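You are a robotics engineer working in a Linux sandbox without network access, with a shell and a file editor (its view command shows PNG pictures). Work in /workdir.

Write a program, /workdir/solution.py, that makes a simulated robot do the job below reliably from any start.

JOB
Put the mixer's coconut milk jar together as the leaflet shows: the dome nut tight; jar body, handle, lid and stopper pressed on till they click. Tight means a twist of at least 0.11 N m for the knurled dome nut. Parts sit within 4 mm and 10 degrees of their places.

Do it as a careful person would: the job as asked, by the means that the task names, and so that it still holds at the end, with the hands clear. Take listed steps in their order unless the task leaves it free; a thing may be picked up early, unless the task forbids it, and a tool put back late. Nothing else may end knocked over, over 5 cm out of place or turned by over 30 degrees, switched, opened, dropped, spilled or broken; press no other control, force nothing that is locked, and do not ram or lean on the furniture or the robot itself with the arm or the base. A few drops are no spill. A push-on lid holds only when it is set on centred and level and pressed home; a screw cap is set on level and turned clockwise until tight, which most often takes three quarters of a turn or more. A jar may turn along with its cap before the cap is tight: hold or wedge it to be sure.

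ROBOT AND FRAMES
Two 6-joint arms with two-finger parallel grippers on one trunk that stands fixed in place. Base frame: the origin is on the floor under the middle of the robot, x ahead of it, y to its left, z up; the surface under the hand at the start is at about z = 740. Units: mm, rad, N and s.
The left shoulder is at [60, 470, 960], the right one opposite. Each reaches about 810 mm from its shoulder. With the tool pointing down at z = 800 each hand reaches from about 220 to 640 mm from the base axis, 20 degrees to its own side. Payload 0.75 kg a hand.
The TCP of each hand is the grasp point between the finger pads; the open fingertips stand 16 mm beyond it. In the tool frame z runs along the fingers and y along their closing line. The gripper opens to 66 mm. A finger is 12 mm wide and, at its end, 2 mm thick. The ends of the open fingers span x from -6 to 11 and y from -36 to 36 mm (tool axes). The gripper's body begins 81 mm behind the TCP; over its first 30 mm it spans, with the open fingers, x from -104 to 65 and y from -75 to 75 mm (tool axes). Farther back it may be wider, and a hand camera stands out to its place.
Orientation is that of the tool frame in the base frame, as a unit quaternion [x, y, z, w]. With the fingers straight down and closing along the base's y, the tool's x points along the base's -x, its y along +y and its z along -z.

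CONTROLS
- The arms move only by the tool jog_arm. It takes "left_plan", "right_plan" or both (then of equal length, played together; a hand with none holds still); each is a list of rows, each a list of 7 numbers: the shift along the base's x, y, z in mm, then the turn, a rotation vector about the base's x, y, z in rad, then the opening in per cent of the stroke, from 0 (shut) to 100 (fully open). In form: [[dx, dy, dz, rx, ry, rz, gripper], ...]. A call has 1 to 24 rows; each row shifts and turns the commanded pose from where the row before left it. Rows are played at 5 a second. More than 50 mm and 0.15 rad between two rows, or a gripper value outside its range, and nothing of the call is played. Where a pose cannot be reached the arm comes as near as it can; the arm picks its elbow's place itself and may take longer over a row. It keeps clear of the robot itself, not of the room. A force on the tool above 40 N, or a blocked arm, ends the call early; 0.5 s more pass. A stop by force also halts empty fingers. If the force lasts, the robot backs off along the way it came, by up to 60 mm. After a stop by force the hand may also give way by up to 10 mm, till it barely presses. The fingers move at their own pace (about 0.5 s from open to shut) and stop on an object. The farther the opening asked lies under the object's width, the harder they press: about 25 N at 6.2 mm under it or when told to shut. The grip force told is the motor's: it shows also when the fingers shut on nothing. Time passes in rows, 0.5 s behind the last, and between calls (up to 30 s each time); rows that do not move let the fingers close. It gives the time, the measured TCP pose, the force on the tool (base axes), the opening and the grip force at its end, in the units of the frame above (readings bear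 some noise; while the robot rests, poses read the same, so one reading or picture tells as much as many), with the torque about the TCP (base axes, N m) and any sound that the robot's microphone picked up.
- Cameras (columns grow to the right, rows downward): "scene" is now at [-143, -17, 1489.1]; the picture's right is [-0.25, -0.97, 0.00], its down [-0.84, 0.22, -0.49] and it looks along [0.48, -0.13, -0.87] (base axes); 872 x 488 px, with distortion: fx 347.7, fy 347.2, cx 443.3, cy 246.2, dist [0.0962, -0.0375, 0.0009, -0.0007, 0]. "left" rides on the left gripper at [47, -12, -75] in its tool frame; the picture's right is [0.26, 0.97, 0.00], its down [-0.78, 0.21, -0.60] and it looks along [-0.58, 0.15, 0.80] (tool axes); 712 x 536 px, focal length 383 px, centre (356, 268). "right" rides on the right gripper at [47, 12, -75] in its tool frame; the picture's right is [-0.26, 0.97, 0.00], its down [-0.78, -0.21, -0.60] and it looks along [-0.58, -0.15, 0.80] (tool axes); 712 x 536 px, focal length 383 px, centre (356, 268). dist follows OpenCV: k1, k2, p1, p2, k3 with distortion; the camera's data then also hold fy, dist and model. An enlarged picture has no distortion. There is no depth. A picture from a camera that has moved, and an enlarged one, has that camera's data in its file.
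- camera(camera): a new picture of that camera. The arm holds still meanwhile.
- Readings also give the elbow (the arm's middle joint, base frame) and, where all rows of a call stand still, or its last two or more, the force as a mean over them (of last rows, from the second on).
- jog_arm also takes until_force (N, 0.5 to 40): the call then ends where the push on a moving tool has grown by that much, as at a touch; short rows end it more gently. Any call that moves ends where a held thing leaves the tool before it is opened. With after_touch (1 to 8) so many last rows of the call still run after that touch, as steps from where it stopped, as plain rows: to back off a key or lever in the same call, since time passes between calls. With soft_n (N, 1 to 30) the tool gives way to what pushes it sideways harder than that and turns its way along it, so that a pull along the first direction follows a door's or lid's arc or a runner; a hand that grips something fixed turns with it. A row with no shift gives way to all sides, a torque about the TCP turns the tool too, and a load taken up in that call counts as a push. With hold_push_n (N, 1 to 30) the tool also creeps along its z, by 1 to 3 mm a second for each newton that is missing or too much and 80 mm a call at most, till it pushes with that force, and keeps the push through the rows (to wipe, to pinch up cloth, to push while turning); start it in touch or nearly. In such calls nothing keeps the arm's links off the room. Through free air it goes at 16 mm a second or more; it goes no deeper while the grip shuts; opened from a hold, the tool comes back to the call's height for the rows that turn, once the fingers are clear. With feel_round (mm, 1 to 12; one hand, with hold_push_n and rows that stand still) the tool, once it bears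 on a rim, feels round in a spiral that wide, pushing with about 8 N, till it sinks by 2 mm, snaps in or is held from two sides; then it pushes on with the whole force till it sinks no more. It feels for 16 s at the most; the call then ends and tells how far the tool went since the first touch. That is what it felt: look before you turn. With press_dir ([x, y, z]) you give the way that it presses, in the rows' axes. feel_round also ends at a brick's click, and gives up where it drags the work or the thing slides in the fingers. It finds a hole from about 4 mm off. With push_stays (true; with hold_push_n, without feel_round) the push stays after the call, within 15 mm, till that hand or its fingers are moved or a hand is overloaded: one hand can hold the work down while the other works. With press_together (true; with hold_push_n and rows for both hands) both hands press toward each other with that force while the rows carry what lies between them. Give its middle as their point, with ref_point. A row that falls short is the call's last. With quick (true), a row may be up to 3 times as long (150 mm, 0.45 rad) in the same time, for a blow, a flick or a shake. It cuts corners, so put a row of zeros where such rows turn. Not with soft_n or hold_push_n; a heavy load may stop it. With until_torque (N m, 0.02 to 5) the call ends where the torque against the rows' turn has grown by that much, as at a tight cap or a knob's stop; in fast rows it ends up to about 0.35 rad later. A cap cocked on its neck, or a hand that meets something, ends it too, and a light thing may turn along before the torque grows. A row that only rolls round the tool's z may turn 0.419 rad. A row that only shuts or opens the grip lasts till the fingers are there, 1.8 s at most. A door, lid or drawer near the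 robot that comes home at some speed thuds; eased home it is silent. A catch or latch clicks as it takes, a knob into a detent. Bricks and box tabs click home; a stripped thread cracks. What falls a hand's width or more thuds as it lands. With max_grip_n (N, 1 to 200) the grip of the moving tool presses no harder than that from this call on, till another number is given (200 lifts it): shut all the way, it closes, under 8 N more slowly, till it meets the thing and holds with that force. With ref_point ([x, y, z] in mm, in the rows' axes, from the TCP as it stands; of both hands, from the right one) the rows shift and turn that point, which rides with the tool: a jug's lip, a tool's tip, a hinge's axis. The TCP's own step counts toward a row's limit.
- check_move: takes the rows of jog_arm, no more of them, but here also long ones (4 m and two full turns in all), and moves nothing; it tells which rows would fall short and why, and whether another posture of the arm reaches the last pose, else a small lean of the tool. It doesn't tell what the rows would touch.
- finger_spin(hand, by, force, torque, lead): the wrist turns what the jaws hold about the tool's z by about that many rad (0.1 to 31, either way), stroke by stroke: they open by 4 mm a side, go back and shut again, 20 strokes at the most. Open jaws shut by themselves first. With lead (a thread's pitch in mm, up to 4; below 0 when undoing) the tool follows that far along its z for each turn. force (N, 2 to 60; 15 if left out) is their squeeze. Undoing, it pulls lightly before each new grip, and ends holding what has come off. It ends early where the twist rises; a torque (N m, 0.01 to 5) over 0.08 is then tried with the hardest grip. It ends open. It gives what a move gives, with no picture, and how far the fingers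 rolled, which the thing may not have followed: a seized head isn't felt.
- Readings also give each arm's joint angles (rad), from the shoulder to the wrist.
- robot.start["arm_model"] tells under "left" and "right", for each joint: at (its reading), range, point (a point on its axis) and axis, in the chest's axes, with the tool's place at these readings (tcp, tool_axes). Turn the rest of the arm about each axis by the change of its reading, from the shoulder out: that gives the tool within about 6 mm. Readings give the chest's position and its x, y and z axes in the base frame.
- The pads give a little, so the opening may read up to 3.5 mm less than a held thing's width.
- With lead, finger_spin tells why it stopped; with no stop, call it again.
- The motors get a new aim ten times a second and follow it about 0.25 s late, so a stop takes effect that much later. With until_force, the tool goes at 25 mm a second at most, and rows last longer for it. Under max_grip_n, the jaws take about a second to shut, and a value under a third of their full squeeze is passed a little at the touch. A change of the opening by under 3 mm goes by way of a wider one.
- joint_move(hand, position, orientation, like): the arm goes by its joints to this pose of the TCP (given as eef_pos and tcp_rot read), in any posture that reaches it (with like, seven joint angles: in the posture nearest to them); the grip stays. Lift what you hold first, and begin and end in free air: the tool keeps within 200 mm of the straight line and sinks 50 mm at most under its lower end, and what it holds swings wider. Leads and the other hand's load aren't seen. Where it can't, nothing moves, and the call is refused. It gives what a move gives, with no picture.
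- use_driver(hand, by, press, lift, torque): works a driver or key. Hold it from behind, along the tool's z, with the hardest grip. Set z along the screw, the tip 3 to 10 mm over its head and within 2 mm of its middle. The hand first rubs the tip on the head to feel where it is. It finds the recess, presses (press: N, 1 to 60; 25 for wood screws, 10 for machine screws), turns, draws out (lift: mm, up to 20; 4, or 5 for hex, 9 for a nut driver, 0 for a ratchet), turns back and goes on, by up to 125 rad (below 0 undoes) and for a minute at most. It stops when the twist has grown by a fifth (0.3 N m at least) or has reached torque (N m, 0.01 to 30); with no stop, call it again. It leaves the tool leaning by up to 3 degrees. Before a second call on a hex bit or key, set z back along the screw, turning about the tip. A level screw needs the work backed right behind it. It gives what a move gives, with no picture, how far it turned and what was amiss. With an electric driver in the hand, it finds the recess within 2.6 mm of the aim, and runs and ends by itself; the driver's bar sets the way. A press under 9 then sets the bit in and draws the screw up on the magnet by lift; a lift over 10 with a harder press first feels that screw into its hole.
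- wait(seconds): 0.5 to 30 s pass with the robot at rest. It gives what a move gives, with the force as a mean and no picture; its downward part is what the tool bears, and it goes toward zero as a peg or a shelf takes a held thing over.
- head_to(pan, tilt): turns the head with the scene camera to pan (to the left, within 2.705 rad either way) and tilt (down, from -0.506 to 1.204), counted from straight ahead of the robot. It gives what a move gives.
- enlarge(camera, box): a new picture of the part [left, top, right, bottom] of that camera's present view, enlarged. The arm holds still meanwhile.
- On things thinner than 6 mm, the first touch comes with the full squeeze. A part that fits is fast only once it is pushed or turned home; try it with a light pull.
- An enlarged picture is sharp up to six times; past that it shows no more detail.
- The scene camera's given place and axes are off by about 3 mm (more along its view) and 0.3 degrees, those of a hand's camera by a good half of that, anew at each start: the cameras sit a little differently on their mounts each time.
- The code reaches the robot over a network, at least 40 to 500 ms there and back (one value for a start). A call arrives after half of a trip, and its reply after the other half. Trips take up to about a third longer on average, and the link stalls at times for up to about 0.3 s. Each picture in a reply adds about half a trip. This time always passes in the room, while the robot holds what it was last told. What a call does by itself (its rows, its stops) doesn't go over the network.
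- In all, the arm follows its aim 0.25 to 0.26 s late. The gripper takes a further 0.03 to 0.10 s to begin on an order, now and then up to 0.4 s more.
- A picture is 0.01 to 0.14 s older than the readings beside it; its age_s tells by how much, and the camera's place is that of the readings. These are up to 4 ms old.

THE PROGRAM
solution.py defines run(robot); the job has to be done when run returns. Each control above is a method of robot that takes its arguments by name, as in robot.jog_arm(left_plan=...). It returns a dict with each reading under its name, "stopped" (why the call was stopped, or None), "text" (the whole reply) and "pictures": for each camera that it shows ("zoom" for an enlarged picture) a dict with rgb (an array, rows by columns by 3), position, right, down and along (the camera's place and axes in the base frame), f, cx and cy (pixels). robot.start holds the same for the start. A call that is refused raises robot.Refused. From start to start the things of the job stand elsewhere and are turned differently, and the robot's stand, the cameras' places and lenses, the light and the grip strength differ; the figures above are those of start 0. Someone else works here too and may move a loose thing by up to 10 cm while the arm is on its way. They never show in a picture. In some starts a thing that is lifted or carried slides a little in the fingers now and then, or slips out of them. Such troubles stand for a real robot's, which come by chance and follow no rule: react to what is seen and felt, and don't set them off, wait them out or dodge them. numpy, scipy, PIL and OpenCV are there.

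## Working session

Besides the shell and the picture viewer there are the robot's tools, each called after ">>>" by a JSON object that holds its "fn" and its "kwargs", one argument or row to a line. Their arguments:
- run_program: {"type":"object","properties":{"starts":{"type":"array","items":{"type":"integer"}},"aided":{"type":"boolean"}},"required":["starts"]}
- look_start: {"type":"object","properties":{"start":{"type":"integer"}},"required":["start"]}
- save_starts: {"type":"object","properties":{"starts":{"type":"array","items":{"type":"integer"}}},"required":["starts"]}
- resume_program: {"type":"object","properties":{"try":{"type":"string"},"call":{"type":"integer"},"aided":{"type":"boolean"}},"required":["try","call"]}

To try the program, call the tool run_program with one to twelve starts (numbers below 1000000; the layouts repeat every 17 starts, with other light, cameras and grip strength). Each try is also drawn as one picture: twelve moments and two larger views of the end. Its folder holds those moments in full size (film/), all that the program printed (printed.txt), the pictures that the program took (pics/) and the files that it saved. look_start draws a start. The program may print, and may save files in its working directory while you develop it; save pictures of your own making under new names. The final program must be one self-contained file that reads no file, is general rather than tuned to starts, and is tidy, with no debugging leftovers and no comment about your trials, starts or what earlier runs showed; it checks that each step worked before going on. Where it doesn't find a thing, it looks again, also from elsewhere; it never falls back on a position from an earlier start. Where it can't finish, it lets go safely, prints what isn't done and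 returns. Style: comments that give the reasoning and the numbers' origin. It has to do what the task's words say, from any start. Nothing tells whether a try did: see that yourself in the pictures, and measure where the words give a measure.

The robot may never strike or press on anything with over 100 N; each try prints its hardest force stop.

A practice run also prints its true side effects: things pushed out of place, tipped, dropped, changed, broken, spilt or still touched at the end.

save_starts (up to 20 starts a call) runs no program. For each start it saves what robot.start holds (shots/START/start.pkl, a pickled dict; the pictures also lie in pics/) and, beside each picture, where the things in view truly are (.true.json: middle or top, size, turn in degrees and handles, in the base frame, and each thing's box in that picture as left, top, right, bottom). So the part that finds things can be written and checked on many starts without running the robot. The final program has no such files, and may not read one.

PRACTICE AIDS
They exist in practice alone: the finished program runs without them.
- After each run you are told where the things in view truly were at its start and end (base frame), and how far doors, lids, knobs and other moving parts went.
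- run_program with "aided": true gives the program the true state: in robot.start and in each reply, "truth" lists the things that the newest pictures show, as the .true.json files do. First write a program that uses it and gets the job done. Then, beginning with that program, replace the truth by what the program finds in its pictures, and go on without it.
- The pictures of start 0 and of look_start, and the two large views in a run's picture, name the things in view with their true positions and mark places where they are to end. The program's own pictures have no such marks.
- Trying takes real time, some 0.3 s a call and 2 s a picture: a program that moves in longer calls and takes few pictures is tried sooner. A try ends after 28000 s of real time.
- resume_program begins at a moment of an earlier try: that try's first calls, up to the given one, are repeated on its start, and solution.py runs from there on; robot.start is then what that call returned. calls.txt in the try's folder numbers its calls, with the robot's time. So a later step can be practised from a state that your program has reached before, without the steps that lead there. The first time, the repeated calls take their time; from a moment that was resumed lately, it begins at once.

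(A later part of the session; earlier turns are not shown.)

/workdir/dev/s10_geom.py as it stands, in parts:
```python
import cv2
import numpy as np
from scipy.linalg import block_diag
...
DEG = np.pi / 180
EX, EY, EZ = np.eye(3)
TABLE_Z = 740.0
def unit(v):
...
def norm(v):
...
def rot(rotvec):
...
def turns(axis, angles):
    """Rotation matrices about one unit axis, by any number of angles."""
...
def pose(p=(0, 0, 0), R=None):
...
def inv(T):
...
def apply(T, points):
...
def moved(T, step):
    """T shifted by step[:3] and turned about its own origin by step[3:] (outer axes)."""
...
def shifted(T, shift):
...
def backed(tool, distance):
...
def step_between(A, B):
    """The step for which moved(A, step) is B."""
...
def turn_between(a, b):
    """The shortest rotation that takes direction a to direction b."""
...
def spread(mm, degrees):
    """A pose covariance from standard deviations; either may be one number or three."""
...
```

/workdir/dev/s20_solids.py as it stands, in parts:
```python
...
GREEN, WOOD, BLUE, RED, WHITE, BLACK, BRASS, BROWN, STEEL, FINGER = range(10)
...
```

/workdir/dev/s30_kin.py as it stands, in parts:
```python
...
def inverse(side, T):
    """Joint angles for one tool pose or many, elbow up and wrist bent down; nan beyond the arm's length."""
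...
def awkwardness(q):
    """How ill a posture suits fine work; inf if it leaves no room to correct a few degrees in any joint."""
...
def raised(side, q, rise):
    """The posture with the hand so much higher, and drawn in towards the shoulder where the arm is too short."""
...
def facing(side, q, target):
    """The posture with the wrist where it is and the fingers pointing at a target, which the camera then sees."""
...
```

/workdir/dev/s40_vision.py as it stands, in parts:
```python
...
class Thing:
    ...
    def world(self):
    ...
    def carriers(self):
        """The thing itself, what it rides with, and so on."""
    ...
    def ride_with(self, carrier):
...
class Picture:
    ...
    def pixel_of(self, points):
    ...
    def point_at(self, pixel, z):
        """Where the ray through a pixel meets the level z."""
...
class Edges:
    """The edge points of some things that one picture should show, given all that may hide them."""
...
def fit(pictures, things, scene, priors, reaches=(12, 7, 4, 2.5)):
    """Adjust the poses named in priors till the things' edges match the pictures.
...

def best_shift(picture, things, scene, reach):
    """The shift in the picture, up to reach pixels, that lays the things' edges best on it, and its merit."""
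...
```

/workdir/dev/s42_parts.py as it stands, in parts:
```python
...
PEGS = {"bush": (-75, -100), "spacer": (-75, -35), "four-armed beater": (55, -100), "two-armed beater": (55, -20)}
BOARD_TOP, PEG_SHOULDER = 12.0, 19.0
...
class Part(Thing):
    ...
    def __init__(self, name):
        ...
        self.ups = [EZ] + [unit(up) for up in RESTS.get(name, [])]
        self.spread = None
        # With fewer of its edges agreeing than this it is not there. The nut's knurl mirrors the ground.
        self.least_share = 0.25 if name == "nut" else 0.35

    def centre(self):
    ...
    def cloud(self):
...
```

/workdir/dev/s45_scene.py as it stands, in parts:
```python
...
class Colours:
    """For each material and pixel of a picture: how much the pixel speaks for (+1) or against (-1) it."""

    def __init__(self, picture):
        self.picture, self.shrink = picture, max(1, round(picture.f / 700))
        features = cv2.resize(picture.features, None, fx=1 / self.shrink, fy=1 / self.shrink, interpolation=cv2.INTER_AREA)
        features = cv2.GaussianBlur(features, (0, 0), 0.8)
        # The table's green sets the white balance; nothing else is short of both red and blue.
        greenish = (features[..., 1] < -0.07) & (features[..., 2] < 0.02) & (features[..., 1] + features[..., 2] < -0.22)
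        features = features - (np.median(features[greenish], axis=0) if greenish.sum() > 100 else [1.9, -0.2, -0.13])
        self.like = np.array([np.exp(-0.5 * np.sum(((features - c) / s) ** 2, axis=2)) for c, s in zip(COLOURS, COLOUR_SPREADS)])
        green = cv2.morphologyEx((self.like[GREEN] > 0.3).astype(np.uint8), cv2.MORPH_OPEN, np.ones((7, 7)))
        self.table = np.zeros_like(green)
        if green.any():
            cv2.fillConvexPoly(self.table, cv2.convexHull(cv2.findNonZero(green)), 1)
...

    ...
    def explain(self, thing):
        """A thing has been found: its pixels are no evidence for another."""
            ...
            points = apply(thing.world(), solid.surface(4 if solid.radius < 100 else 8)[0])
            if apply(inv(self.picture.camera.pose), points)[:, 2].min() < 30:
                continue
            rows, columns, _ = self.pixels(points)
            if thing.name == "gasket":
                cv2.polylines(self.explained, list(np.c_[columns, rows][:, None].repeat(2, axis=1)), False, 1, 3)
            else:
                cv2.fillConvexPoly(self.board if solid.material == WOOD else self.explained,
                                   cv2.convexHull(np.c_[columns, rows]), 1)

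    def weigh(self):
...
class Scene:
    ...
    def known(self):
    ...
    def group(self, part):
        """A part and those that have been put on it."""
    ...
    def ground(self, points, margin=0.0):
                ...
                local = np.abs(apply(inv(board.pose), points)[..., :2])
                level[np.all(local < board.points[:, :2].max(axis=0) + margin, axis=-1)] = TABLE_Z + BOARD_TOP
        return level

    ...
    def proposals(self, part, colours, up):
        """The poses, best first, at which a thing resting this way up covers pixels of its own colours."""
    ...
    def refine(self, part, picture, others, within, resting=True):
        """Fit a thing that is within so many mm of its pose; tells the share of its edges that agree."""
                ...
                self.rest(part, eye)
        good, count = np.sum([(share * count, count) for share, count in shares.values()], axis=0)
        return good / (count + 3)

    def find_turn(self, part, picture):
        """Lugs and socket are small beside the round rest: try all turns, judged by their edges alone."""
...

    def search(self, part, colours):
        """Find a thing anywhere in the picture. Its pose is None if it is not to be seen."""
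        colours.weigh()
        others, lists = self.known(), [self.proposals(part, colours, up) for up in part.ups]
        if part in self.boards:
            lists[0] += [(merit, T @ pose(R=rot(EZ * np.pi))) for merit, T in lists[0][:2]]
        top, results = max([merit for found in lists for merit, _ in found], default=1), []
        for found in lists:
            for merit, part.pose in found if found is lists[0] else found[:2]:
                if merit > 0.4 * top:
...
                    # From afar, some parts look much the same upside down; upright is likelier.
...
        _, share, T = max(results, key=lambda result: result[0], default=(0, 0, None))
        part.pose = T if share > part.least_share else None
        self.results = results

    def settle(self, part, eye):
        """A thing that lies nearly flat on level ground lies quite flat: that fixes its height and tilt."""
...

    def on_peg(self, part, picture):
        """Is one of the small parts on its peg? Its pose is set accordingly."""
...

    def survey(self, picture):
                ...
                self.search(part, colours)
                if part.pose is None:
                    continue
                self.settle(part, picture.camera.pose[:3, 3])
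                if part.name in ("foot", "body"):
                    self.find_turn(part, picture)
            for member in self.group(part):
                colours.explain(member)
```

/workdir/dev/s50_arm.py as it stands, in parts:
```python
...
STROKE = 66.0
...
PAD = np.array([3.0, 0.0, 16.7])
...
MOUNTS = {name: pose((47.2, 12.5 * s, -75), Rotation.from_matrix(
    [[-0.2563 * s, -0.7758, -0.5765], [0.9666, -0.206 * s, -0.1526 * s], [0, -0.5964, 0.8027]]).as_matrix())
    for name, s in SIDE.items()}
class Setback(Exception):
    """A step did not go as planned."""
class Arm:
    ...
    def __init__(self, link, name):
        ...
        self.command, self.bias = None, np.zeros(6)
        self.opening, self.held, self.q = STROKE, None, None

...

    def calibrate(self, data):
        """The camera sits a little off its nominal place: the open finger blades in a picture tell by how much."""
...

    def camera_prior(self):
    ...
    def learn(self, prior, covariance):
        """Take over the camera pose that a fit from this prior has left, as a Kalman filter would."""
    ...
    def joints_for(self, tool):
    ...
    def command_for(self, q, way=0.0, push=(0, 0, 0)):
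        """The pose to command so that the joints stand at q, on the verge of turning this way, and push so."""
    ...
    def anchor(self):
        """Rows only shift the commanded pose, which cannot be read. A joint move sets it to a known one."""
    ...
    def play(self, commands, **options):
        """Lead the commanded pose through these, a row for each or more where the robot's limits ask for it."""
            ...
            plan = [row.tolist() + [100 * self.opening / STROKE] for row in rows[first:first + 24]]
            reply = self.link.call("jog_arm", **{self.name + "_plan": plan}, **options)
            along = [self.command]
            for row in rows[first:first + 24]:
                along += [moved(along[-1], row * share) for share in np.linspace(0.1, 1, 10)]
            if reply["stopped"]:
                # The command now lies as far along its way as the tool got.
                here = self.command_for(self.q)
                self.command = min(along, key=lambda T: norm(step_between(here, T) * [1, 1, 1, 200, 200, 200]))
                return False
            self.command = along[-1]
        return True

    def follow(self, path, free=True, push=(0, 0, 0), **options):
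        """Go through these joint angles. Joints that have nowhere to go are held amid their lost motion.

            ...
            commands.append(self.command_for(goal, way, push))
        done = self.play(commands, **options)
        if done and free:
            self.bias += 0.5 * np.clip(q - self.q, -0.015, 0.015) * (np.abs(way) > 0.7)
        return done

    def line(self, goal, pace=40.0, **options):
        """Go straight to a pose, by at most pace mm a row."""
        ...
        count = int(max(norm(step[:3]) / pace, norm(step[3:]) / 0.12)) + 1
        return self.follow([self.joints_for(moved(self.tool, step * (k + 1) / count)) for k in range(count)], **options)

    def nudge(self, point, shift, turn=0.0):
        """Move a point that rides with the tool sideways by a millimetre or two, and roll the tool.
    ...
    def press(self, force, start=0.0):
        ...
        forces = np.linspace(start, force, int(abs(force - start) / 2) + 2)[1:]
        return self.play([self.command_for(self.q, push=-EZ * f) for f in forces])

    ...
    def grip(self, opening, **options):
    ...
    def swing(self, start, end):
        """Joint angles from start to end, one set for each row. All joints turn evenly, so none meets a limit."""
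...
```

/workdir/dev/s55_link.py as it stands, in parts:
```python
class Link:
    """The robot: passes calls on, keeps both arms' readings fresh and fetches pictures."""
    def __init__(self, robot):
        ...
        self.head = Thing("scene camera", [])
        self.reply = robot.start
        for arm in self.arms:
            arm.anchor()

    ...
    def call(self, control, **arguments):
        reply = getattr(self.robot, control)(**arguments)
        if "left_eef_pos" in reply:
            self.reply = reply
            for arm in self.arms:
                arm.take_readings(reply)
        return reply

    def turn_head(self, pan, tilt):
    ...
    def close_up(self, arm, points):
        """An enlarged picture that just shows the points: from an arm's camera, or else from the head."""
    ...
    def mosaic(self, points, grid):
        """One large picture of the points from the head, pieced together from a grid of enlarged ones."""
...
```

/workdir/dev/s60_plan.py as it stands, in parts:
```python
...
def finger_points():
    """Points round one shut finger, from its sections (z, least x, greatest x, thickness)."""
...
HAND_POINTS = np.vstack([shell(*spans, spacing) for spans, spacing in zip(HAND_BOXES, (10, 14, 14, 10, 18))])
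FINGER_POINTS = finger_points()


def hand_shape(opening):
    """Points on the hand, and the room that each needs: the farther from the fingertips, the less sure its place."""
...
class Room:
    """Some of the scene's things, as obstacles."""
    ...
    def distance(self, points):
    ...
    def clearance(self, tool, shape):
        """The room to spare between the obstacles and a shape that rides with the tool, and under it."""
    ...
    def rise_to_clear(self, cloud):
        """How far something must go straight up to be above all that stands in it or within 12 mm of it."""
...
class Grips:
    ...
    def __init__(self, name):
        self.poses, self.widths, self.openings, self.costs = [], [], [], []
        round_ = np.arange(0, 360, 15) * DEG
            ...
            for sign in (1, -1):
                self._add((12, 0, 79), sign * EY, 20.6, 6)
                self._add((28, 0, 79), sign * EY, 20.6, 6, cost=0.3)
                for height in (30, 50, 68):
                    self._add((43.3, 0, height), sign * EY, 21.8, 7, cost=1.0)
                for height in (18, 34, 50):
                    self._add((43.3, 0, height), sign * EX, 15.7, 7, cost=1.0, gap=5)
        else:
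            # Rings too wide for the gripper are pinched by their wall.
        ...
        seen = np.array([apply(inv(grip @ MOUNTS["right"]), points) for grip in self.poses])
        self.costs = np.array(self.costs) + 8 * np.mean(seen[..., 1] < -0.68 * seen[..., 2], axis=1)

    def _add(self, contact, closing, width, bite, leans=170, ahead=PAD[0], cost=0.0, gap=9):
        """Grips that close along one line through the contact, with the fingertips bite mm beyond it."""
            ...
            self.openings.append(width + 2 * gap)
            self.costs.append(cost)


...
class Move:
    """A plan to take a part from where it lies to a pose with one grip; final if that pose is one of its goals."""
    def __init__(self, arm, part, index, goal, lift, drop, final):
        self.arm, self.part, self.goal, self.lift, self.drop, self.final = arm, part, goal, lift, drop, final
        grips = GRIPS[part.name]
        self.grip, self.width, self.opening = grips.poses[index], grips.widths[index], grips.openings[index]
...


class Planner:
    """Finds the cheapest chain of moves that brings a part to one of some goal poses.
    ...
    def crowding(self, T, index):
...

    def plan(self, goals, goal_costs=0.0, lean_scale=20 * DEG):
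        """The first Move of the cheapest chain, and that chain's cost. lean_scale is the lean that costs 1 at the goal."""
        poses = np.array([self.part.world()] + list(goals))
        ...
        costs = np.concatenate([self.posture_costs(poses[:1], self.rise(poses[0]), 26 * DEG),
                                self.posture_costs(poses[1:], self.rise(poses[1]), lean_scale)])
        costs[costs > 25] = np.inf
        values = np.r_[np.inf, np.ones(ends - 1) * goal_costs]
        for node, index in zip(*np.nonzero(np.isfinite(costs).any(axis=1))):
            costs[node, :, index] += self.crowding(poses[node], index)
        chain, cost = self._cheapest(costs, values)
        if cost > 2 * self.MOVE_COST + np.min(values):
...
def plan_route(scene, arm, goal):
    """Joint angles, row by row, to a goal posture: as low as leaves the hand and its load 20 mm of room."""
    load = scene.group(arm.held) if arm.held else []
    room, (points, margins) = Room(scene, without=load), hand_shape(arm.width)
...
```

```bash
cd /workdir/dev; mkdir -p old; cp s*.py x1.py old/; python3 - <<'E'
def sub(f,pairs):
    s=open(f).read()
    for a,b in pairs:
        assert a in s,(f,a[:60]); s=s.replace(a,b)
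    open(f,'w').write(s)
sub('s45_scene.py',[
('''    def __init__(self, picture):
        self.picture, self.shrink = picture, max(1, round(picture.f / 700))
        features = cv2.resize(picture.features, None, fx=1 / self.shrink, fy=1 / self.shrink, interpolation=cv2.INTER_AREA)
        features = cv2.GaussianBlur(features, (0, 0), 0.8)
        # The table's green sets the white balance; nothing else is short of both red and blue.
        greenish = (features[..., 1] < -0.07) & (features[..., 2] < 0.02) & (features[..., 1] + features[..., 2] < -0.22)
        features = features - (np.median(features[greenish], axis=0) if greenish.sum() > 100 else [1.9, -0.2, -0.13])
''','''    def __init__(self, picture, wide=None):
        """wide is the whole view of the same camera, where picture is a close-up."""
        self.picture, self.shrink = picture, max(1, round(picture.f / 700))
        features = cv2.resize(picture.features, None, fx=1 / self.shrink, fy=1 / self.shrink, interpolation=cv2.INTER_AREA)
        # The table's green sets the white balance; nothing else is short of both red and blue.
        samples = cv2.GaussianBlur((wide or picture).features, (0, 0), 1.5)[::3, ::3].reshape(-1, 3)
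        samples = samples[(samples[:, 1] < -0.07) & (samples[:, 2] < 0.02) & (samples[:, 1] + samples[:, 2] < -0.22)]
        features = cv2.GaussianBlur(features, (0, 0), 0.8) - (np.median(samples, axis=0) if len(samples) > 100 else [1.9, -0.2, -0.13])
'''),
('''        self.table = np.zeros_like(green)
''','''        self.table = np.full_like(green, wide is not None)
'''),
('''            if apply(inv(self.picture.camera.pose), points)[:, 2].min() < 30:
                continue
            rows, columns, _ = self.pixels(points)
            if thing.name == "gasket":
                cv2.polylines(self.explained, list(np.c_[columns, rows][:, None].repeat(2, axis=1)), False, 1, 3)
            else:
                cv2.fillConvexPoly(self.board if solid.material == WOOD else self.explained,
                                   cv2.convexHull(np.c_[columns, rows]), 1)
''','''            points = points[apply(inv(self.picture.camera.pose), points)[:, 2] > 30]
            pixels = (self.picture.pixel_of(points) / self.shrink).astype(np.int32)
            if thing.name in ("gasket", "foot"):
                # Something may lie inside these.
                cv2.polylines(self.explained, list(pixels[:, None].repeat(2, axis=1)), False, 1, 3)
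            elif len(pixels):
                cv2.fillConvexPoly(self.board if solid.material == WOOD else self.explained, cv2.convexHull(pixels), 1)
'''),
('''    def search(self, part, colours):
        """Find a thing anywhere in the picture. Its pose is None if it is not to be seen."""
        colours.weigh()
        others, lists = self.known(), [self.proposals(part, colours, up) for up in part.ups]
        if part in self.boards:
            lists[0] += [(merit, T @ pose(R=rot(EZ * np.pi))) for merit, T in lists[0][:2]]
        top, results = max([merit for found in lists for merit, _ in found], default=1), []
        for found in lists:
            for merit, part.pose in found if found is lists[0] else found[:2]:
                if merit > 0.4 * top:
                    share = self.refine(part, colours.picture, others, np.clip(part.radius * (0.5 if part.name == "body" else 0.25), 6, 45))
                    # From afar, some parts look much the same upside down; upright is likelier.
                    results.append((share + 0.3 * merit / top + 0.15 * (part.pose[2, 2] > 0.8), share, part.pose))
        _, share, T = max(results, key=lambda result: result[0], default=(0, 0, None))
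        part.pose = T if share > part.least_share else None
        self.results = results
''','''    def search(self, part, colours, second=None, hands=()):
        """Find a thing anywhere in a picture; a second one from elsewhere helps to judge. Its pose is None if it is not there."""
        colours.weigh()
        picture, believed, part.pose = colours.picture, part.pose, None
        others, (upright, *lying) = self.known() + list(hands), [self.proposals(part, colours, up) for up in part.ups]
        candidates = upright + [candidate for found in lying for candidate in found[:3]]
        if part in self.boards:
            candidates += [(merit, T @ pose(R=rot(EZ * np.pi))) for merit, T in upright[:2]]
        top, results = max([merit for merit, _ in candidates], default=1), []
        for merit, part.pose in candidates + [(top, believed)] * (believed is not None):
            if merit < 0.4 * top:
                continue
            # The body's wall mirrors the ground, which leads its colour proposals astray.
            share = self.refine(part, picture, others, max(part.radius * (0.5 if part.name == "body" else 0.25), 6))
            if second is not None:
                shares, _ = fit([picture, second], self.group(part), others, {part: (part.pose, spread(5, 7))}, (20, 14, 9, 6, 4, 3))
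                share = overall(shares)
            if not any(norm(part.centre() - place) < 10 for place in part.refuted):
                # From afar, some parts look much the same upside down; upright is likelier.
                hunch = 0.3 * merit / top + 0.15 * (part.pose[2, 2] > 0.8)
                results.append((share + hunch * (1 if second is None else 0.3), share, part.pose))
        _, share, T = max(results, key=lambda result: result[0], default=(0, 0, None))
        part.pose = T if share > part.least_share else None
        if part.pose is not None:
            self.settle(part, picture.camera.pose[:3, 3])
            if part.name in ("foot", "body"):
                self.find_turn(part, picture)
        return results
'''),
('''        good, count = np.sum([(share * count, count) for share, count in shares.values()], axis=0)
        return good / (count + 3)
''','''        return overall(shares)
'''),
('''                if part.pose is None:
                    continue
                self.settle(part, picture.camera.pose[:3, 3])
                if part.name in ("foot", "body"):
                    self.find_turn(part, picture)
            for member in self.group(part):
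                colours.explain(member)
''','''            for member in self.group(part) if part.pose is not None else []:
                colours.explain(member)
'''),
('''                level[np.all(local < board.points[:, :2].max(axis=0) + margin, axis=-1)] = TABLE_Z + BOARD_TOP
''','''                level[np.all(local < board.points[:, :2].max(axis=0) + margin, axis=-1)] = TABLE_Z + BOARD_TOP
'''),
])
sub('s42_parts.py',[('''        self.spread = None
''','''        # refuted are places where it seemed to be from afar, but was not.
        self.spread, self.refuted = None, []
''')])
sub('s40_vision.py',[('''def best_shift(''','''def overall(shares):
    """One share for several things; very few edge points prove little."""
    good, count = np.sum([(share * count, count) for share, count in shares.values()], axis=0)
    return good / (count + 3)


def best_shift(''')])
sub('s50_arm.py',[
('''            reply = self.link.call("jog_arm", **{self.name + "_plan": plan}, **options)
            along = [self.command]
            for row in rows[first:first + 24]:
                along += [moved(along[-1], row * share) for share in np.linspace(0.1, 1, 10)]
            if reply["stopped"]:
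                # The command now lies as far along its way as the tool got.
                here = self.command_for(self.q)
                self.command = min(along, key=lambda T: norm(step_between(here, T) * [1, 1, 1, 200, 200, 200]))
                return False
            self.command = along[-1]
        return True
''','''            stopped = self.link.call("jog_arm", **{self.name + "_plan": plan}, **options)["stopped"]
            if stopped:
                self.anchor()
                raise Setback("the %s arm was stopped: %s" % (self.name, stopped))
        self.command = before
'''),
('''        done = self.play(commands, **options)
        if done and free:
            self.bias += 0.5 * np.clip(q - self.q, -0.015, 0.015) * (np.abs(way) > 0.7)
        return done
''','''        self.play(commands, **options)
        if free:
            self.bias += 0.5 * np.clip(q - self.q, -0.015, 0.015) * (np.abs(way) > 0.7)
'''),
('return self.follow(','self.follow('),('return self.play(','self.play('),
('self.opening, self.held, self.q = STROKE, None, None','# hold is the Move under way while the hand holds a part.\n        self.opening, self.hold, self.q = STROKE, None, None'),
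('''    def calibrate(self, data):''','''    def solids(self):
        return self.fingers + [self.housing]

    def calibrate(self, data):'''),
])
sub('s55_link.py',[
('''        self.reply = robot.start
''','''        self.clicks = 0
'''),
('''        reply = getattr(self.robot, control)(**arguments)
        if "left_eef_pos" in reply:
            self.reply = reply
''','''        try:
            reply = getattr(self.robot, control)(**arguments)
        except self.robot.Refused as refusal:
            raise Setback("the robot refused a call: %s" % refusal)
        self.clicks += bool(re.search(r"heard:.*(snap|click)", reply["text"]))
        if "left_eef_pos" in reply:
'''),
])
sub('s10_geom.py',[('import cv2\n','import re\n\nimport cv2\n')])
sub('s60_plan.py',[
('''                self._add((12, 0, 79), sign * EY, 20.6, 6)
                self._add((28, 0, 79), sign * EY, 20.6, 6, cost=0.3)
                for height in (30, 50, 68):
                    self._add((43.3, 0, height), sign * EY, 21.8, 7, cost=1.0)
                for height in (18, 34, 50):
                    self._add((43.3, 0, height), sign * EX, 15.7, 7, cost=1.0, gap=5)
''','''                self._add((9, 0, 79), sign * EY, 19.6, 5)
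                self._add((43.3, 0, 55), sign * EY, 21.2, 7)
                for height in (34, 52):
                    self._add((43.3, 0, height), sign * EX, 15.5, 7, gap=5)
'''),
('''        self.costs = np.array(self.costs) + 8 * np.mean(seen[..., 1] < -0.68 * seen[..., 2], axis=1)
''','''        self.costs = 8 * np.mean(seen[..., 1] < -0.68 * seen[..., 2], axis=1)
        # What a grip costs besides, if the part is to be fitted with it.
        self.fitting_costs = np.zeros(len(self.poses))
        if name == "nut":
            self.fitting_costs[self.poses[:, 2, 2] > -0.999] = np.inf
        elif name == "handle":
            # Only a grip right over the peg can push it home, and from straight above its tilt does not show.
            eye_x = (self.poses @ MOUNTS["right"])[:, 0, 3]
            self.fitting_costs = np.where(self.widths == 19.6, 4.0 * (np.abs(eye_x - 22) < 45), np.inf)
'''),
('self.poses, self.widths, self.openings, self.costs = [], [], [], []','self.poses, self.widths, self.openings = [], [], []'),
('ahead=PAD[0], cost=0.0, gap=9','ahead=PAD[0], gap=9'),('            self.costs.append(cost)\n',''),
('''        self.arm, self.part, self.goal, self.lift, self.drop, self.final = arm, part, goal, lift, drop, final
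''','''        self.arm, self.part, self.index, self.goal, self.lift, self.drop, self.final = arm, part, index, goal, lift, drop, final
'''),
('''        costs[costs > 25] = np.inf
        values = np.r_[np.inf, np.ones(ends - 1) * goal_costs]
        for node, index in zip(*np.nonzero(np.isfinite(costs).any(axis=1))):
            costs[node, :, index] += self.crowding(poses[node], index)
''','''        costs[1:] += self.grips.fitting_costs * fitting
        costs[costs > 25] = np.inf
        values = np.r_[np.inf, np.ones(ends - 1) * goal_costs]
        for node, index in zip(*np.nonzero(np.isfinite(costs).any(axis=1))):
            costs[node, :, index] += self.crowding(poses[node], index)
        for k, arm in enumerate(self.arms):
            if arm.hold is not None and arm.hold.part is self.part:
                costs[0] = np.inf
                costs[0, k, arm.hold.index] = 0
'''),
('costs[1:] += self.grips.fitting_costs * fitting','costs[1:] += self.grips.fitting_costs if fitting else 0'),
('def plan(self, goals, goal_costs=0.0, lean_scale=20 * DEG):','def plan(self, goals, goal_costs=0.0, fitting=True):'),
('''"""The first Move of the cheapest chain, and that chain's cost. lean_scale is the lean that costs 1 at the goal."""''','''"""The first Move of the cheapest chain, and that chain's cost. fitting is false where the goals are on the table."""'''),
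('self.rise(poses[1]), lean_scale)])','self.rise(poses[1]), (20 if fitting else 26) * DEG)])'),
('load = scene.group(arm.held) if arm.held else []','load = scene.group(arm.hold.part) if arm.hold else []'),
])
s=open('s60_plan.py').read()
s+='''

def viewpoint(scene, arms, target, distance, without=()):
    """An arm and a posture from which its camera sees a point, and from another side than the head does."""
    sights = (turns(EZ, np.arange(12) * 30 * DEG)[:, None] @ turns(EY, np.array([15, 30, 45]) * DEG) @ -EZ).reshape(-1, 3)
    room, options = Room(scene, without), []
    for sight in sights:
        hidden = np.mean(room.distance(target - np.outer(np.arange(30, distance, 10), sight)) < 15)
        # The target is put 8 degrees above the picture's middle, clear of the fingers.
        cameras = np.array([pose(target - distance * sight, turn_between(EZ, sight) @ roll @ rot(-EX * 8 * DEG))
                            for roll in turns(EZ, np.arange(12) * 30 * DEG)])
        for arm in arms:
            tools = cameras @ inv(arm.mount)
            qs = inverse(arm.side, tools)
            costs = (awkwardness(qs) + 0.1 * np.abs(qs - arm.q).sum(axis=1) + 20 * hidden
                     + 2 * (1 + tools[:, 2, 2]) + 2 * max(sight @ unit(target - HEAD), 0.6))
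            options += [option for option in zip(costs, [arm] * len(qs), qs, tools) if np.isfinite(option[0])]
    room, shape = Room(scene), hand_shape(STROKE)
    for _, arm, q, tool in sorted(options, key=lambda option: option[0]):
        if min(room.clearance(tool, shape)) > 20:
            return arm, q
    raise Setback("no hand can look there")
'''
s=s.replace("FINGER_POINTS = finger_points()\n","FINGER_POINTS = finger_points()\nHEAD = np.array([-143.0, 0.0, 1490.0])\n")
open('s60_plan.py','w').write(s)
E
cat > s70_work.py <<'E'
# ---------------------------------------------------------------------------
# Handling: look, take, carry, set down.
# ---------------------------------------------------------------------------
TOOL_DOWN = np.diag([-1.0, 1.0, -1.0])
# The stretch of table on which the things may lie, and the head's pan and tilt that show it.
WORK_AREA = np.array([(x, y, z) for x in (200, 730) for y in (-700, 460) for z in (TABLE_Z, TABLE_Z + 120)])
HEAD_PAN, HEAD_TILT = -0.13, 0.85


def swivel(camera, picture, shift):
    """Turn a camera so that what it should see moves by shift pixels."""
    camera.pose = camera.pose @ pose(R=rot(np.array([shift[1], -shift[0], 0]) / picture.f))


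def ball(centre, radius):
    return centre + radius * np.vstack([np.eye(3), -np.eye(3)])


class Handler:
    def __init__(self, robot):
        self.link, self.scene = Link(robot), Scene()
        self.arms = self.link.arms
        self.link.turn_head(HEAD_PAN, HEAD_TILT)

    # ----- looking

    def hands(self):
        return [thing for arm in self.arms for thing in arm.solids()]

    def align_head(self, picture):
        """The hands' pictures have the last word on where things are: fit the head's own place to them."""
        head, hiding = self.link.head, self.scene.known() + self.hands()
        fixed = [part for part in self.scene.known() if isinstance(part.carriers()[-1], Part) and part.name != "leaflet"]
        if fixed:
            swivel(head, picture, best_shift(picture, fixed, hiding, 0.012 * picture.f)[0])
            fit([picture], fixed, hiding, {head: (head.pose, spread(4, 0.1))}, (8, 5, 3))

    def survey(self):
        """With both hands out of the way, find out from the head what lies where."""
        for arm in self.arms:
            self.park(arm)
        picture = self.link.mosaic(WORK_AREA, (3, 2))
        self.align_head(picture)
        self.scene.survey(picture)

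    def look(self, arm, close=None, seek=None, head=False):
        """Fit the hand's pose and all things in view to its camera's picture; tells how well each agrees.

        close is a part to enlarge as well (with head, also from there); seek one that may be 14 mm off.
        """
        scene, camera = self.scene, arm.camera
        pictures = [self.link.picture(arm)]
        if close is not None:
            pictures.append(self.link.close_up(arm, close.centre() + 1.25 * (close.cloud() - close.centre())))
        wide, prior = pictures[0], arm.camera_prior()
        things, hiding = scene.known(), scene.known() + self.hands()
        variances = np.diag(prior[1])
        doubt = 2.2 * wide.f * np.sqrt(variances[3:].max() + variances[:3].max() / 200 ** 2)
        if doubt > 14:
            swivel(camera, wide, best_shift(wide, [t for t in things if camera not in t.carriers()], hiding, min(doubt, 60))[0])
        counts = np.bincount(Edges(wide, things, hiding).owner, minlength=len(things))
        if head:
            pictures.append(self.link.close_up(None, ball(close.centre(), close.radius + 30)))
            self.align_head(pictures[-1])
            counts += np.bincount(Edges(pictures[-1], things, hiding).owner, minlength=len(things))
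        things = [thing for thing, count in zip(things, counts) if count > 3 or thing is seek]
        priors = {c: (c.pose, c.spread) for thing in things for c in thing.carriers() if isinstance(c, Part)}
        priors[camera] = prior
        shares, spreads = fit([wide], things, hiding, priors, (30, 20, 12, 7, 4, 3) if doubt > 14 else (14, 8, 4, 3))
        if seek is not None:
            middle = seek.centre()
            shift, _ = best_shift(wide, scene.group(seek), hiding, 14 * wide.f / norm(middle - camera.pose[:3, 3]))
            found = shifted(seek.world(), wide.point_at(wide.pixel_of(middle) + shift, middle[2]) - middle)
            seek.pose = seek.pose @ inv(seek.world()) @ found
            priors[seek] = (seek.pose, seek.spread)
        if head:
            priors[self.link.head] = (self.link.head.pose, spread(2, 0.05))
        if seek is not None or close is not None:
            shares, spreads = fit(pictures, things, hiding, priors, (16, 10, 6, 4, 3) if head else (8, 5, 3))
        arm.learn(prior, spreads[camera])
        self.pictures = pictures
        return shares

    @staticmethod
    def expect(shares, part):
        """Raise a setback if enough of a part should show, and does not."""
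        share, count = shares.get(part, (1, 0))
        if count > 12 and share < 0.7 * part.least_share:
            raise Setback("the %s is not where it was" % part.name)

    def colours(self, picture, wide, without):
        colours = Colours(picture, wide)
        for thing in self.scene.known() + self.hands():
            if without not in thing.carriers():
                colours.explain(thing)
        return colours

    def view(self, target, distance, without=()):
        """Bring an empty hand's camera to bear on a point; gives that arm."""
        arm, q = viewpoint(self.scene, [arm for arm in self.arms if arm.hold is None], target, distance, without)
        arm.opening = STROKE
        self.travel(arm, q)
        self.look(arm)
        return arm

    def inspect(self, part):
        """From the head alone it is hard to tell how a part lies: judge that anew, from close by as well."""
        if part.pose is None:
            self.hunt(part)
        place = part.centre()
        arm = self.view(place, 165 + part.radius, self.scene.group(part))
        around = ball(place, 1.2 * part.radius + 18)
        wide, near, far = self.link.picture(arm), self.link.close_up(arm, around), self.link.close_up(None, around)
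        self.align_head(far)
        self.scene.search(part, self.colours(near, wide, part), far, self.hands())
        if part.pose is None:
            part.refuted.append(place)
            raise Setback("the %s is not where it was" % part.name)
        part.refuted = []

    def hunt(self, part):
        """The head cannot see a part: look for it with the hands' cameras, all over the table."""
        for y, x in ((y, x) for y in (-120, 80, -320, 260, -520) for x in (540, 340)):
            try:
                wide = self.link.picture(self.view(np.array([x, y, TABLE_Z]), 330))
            except Setback:
                continue
            self.scene.search(part, self.colours(wide, wide, part), hands=self.hands())
            if part.pose is not None:
                return
        raise Setback("the %s is nowhere to be seen" % part.name)

    # ----- moving

    def park(self, arm):
        """Take a hand out of the other's way and out of the head camera's view."""
        goal = inverse(arm.side, pose([250, -490 * arm.side - 30, 1060], TOOL_DOWN))
        if np.abs(arm.q - goal)[:3].max() > 0.1:
            arm.follow(plan_route(self.scene, arm, goal))

    def travel(self, arm, goal):
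        for other in self.arms:
            if other is not arm:
                self.park(other)
        arm.follow(plan_route(self.scene, arm, goal))

    @staticmethod
    def aim(arm, goal, point, tolerance):
        """Bring a point of the tool frame to within tolerance mm of its place, seen from above."""
        for _ in range(4):
            here = apply(arm.tool, point)
            miss, step = apply(goal, point) - here, step_between(arm.tool, goal)
            if norm(miss[:2]) > 3.5 or abs(miss[2]) > 2.5 or norm(step[3:5]) > 2.5 * DEG:
                arm.line(goal)
            elif norm(miss[:2]) > tolerance or abs(step[5]) > 1.5 * DEG:
                arm.nudge(here, miss, step[5])
            else:
                break

    def take(self, move):
        arm, part = move.arm, move.part

        def above(height):
            return backed(part.world() @ move.grip, height)

        arm.opening = move.opening
        self.travel(arm, facing(arm.side, raised(arm.side, arm.joints_for(above(40)), 70), part.centre()))
        self.expect(self.look(arm, close=part, seek=part), part)
        arm.line(above(30))
        self.expect(self.look(arm), part)
        self.aim(arm, above(30), PAD, 1.5)
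        arm.line(above(0), pace=12)
        self.expect(self.look(arm), part)
        self.aim(arm, above(0), PAD, 0.8)
        arm.grip(0)
        # The pads give, and the body's flaring wall reads wider than it is.
        if not max(move.width - 4, 0.7) < arm.width < move.width + 5:
            arm.grip(move.opening)
            raise Setback("the fingers missed the " + part.name)
        part.ride_with(arm.camera)
        part.spread, arm.hold = spread(1.5, 3), move
        arm.line(shifted(arm.tool, EZ * move.lift), pace=15)
        self.check_hold(arm)

    def check_hold(self, arm, head=False):
        """Measure how a part sits in the fingers; if it has slid, try its likely new places."""
        part = arm.hold.part
        before = part.pose
        shares = self.look(arm, close=part, head=head)
        if shares.get(part, (0, 0))[0] < part.least_share + 0.2:
            pictures, results = [self.link.picture(arm)], [(shares.get(part, (0, 0))[0] + 0.05, part.pose)]
            pad = inv(arm.mount) @ pose(PAD)
            for x, z, turn in np.ndindex(3, 3, 3):
                part.pose = pad @ pose(5.0 * np.array([x - 1, 0, z - 1]), rot(EY * (turn - 1) * 12 * DEG)) @ inv(pad) @ before
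                found, _ = fit(pictures, [part], self.scene.known() + arm.fingers, {part: (part.pose, spread(2, 4))}, (14, 8, 4, 3))
                results.append((overall(found), part.pose))
            part.pose = max(results, key=lambda result: result[0])[1]
            shares = self.look(arm, close=part, head=head)
        self.expect(shares, part)
        return shares

    @staticmethod
    def tool_for(arm, goal):
        """The tool pose that puts the held part at the goal pose."""
        return goal @ inv(arm.hold.part.world()) @ arm.tool

    def let_go(self, arm):
        """Ease off any push, open the fingers a little and draw them back."""
        move = arm.hold
        arm.follow([arm.q], free=False)
        move.part.ride_with(None)
        arm.hold = None
        arm.grip(move.release)
        self.back_off(arm)

    @staticmethod
    def back_off(arm):
        arm.line(backed(arm.tool, 30), pace=15)
        arm.follow(arm.swing(arm.q, raised(arm.side, arm.q, 40)))

    def set_down(self, move):
        arm, part = move.arm, move.part
        arm.line(self.tool_for(arm, shifted(move.goal, -EZ * 1.5)), pace=6, free=False)
        self.let_go(arm)
        self.scene.settle(part, arm.camera.pose[:3, 3])

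    def fetch(self, part, goals, goal_costs=0.0, fitting=True):
        """Get a part in hand and over one of the goals, setting it down for a new grip where need be; gives the last Move."""
        for _ in range(6):
            held = any(arm.hold for arm in self.arms)
            if not held and not self.scene.is_pegged(part):
                self.inspect(part)
            move, _ = Planner(self.scene, self.arms, part).plan(goals(), goal_costs, fitting)
            arm = move.arm
            if held:
                arm.hold = move
            else:
                self.take(move)
            self.travel(arm, arm.joints_for(self.tool_for(arm, shifted(move.goal, EZ * move.drop))))
            self.check_hold(arm)
            if move.final:
                return move
            self.set_down(move)
        raise Setback("the %s will not lie so that a hand can take it" % part.name)

    def recover(self):
        """After a setback: get the hands clear, then see anew what lies where."""
        for arm in self.arms:
            if arm.hold is not None and arm.width < max(arm.hold.width - 6, 0.7):
                arm.hold.part.pose = arm.hold.part.rides_with = arm.hold = None
            if arm.tool[2, 3] < TABLE_Z + 260:
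                if arm.hold is None:
                    self.back_off(arm)
                else:
                    part = arm.hold.part
                    rise = Room(self.scene, self.scene.group(part)).rise_to_clear(part.cloud())
                    arm.line(shifted(arm.tool, EZ * max(rise + 15, 15)), pace=10)
        self.survey()
E
python3 - <<'E'
s=open('/workdir/dev/s45_scene.py').read()
s=s.replace('''    def on_peg(self''','''    def is_pegged(self, part):
        board = self["small board"]
        return (part.name in PEGS and part.pose is not None and board.pose is not None
                and norm(apply(board.pose, [*PEGS[part.name], PEG_SHOULDER]) - part.pose[:3, 3]) < 8 and part.pose[2, 2] > 0.95)

    def on_peg(self''')
open('/workdir/dev/s45_scene.py','w').write(s)
E
cat p2.py
```

```text
import sys,types
src=open('/workdir/solution.py').read(); exec(src)
class R: pass
n,(L,H)=None,(None,None)
RB=None
n,(L,H)=_U(open('/workdir/runs/028_start25/cp_body.pkl','rb')).load(); sc=H.scene; body=sc['body']
plan(H,sc['handle'],[body.world()@pose([64.3,0,14.1])])
plan(H,sc['handle'],[body.world()@pose([64.3,0,14.1])],lean_scale=12*DEG)
plan(H,sc['lid'],yaws(body.world()@pose([0,0,96.3]),24))
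plan(H,sc['stopper'],yaws(body.world()@pose([0,0,116]),24))
st=sc['stopper']; st.pose=pose([500,-250,760],turn_between((0.87, 0, -0.49),EZ)); st.pose[2,3]+=740-st.cloud()[:,2].min()
plan(H,sc['stopper'],yaws(body.world()@pose([0,0,116]),24))
st=sc['nut']; st.pose=pose([560,-171,760],turn_between(-EZ,EZ))
plan(H,st,yaws(pose([400,-130,813]),24),lean_scale=1*DEG)
```

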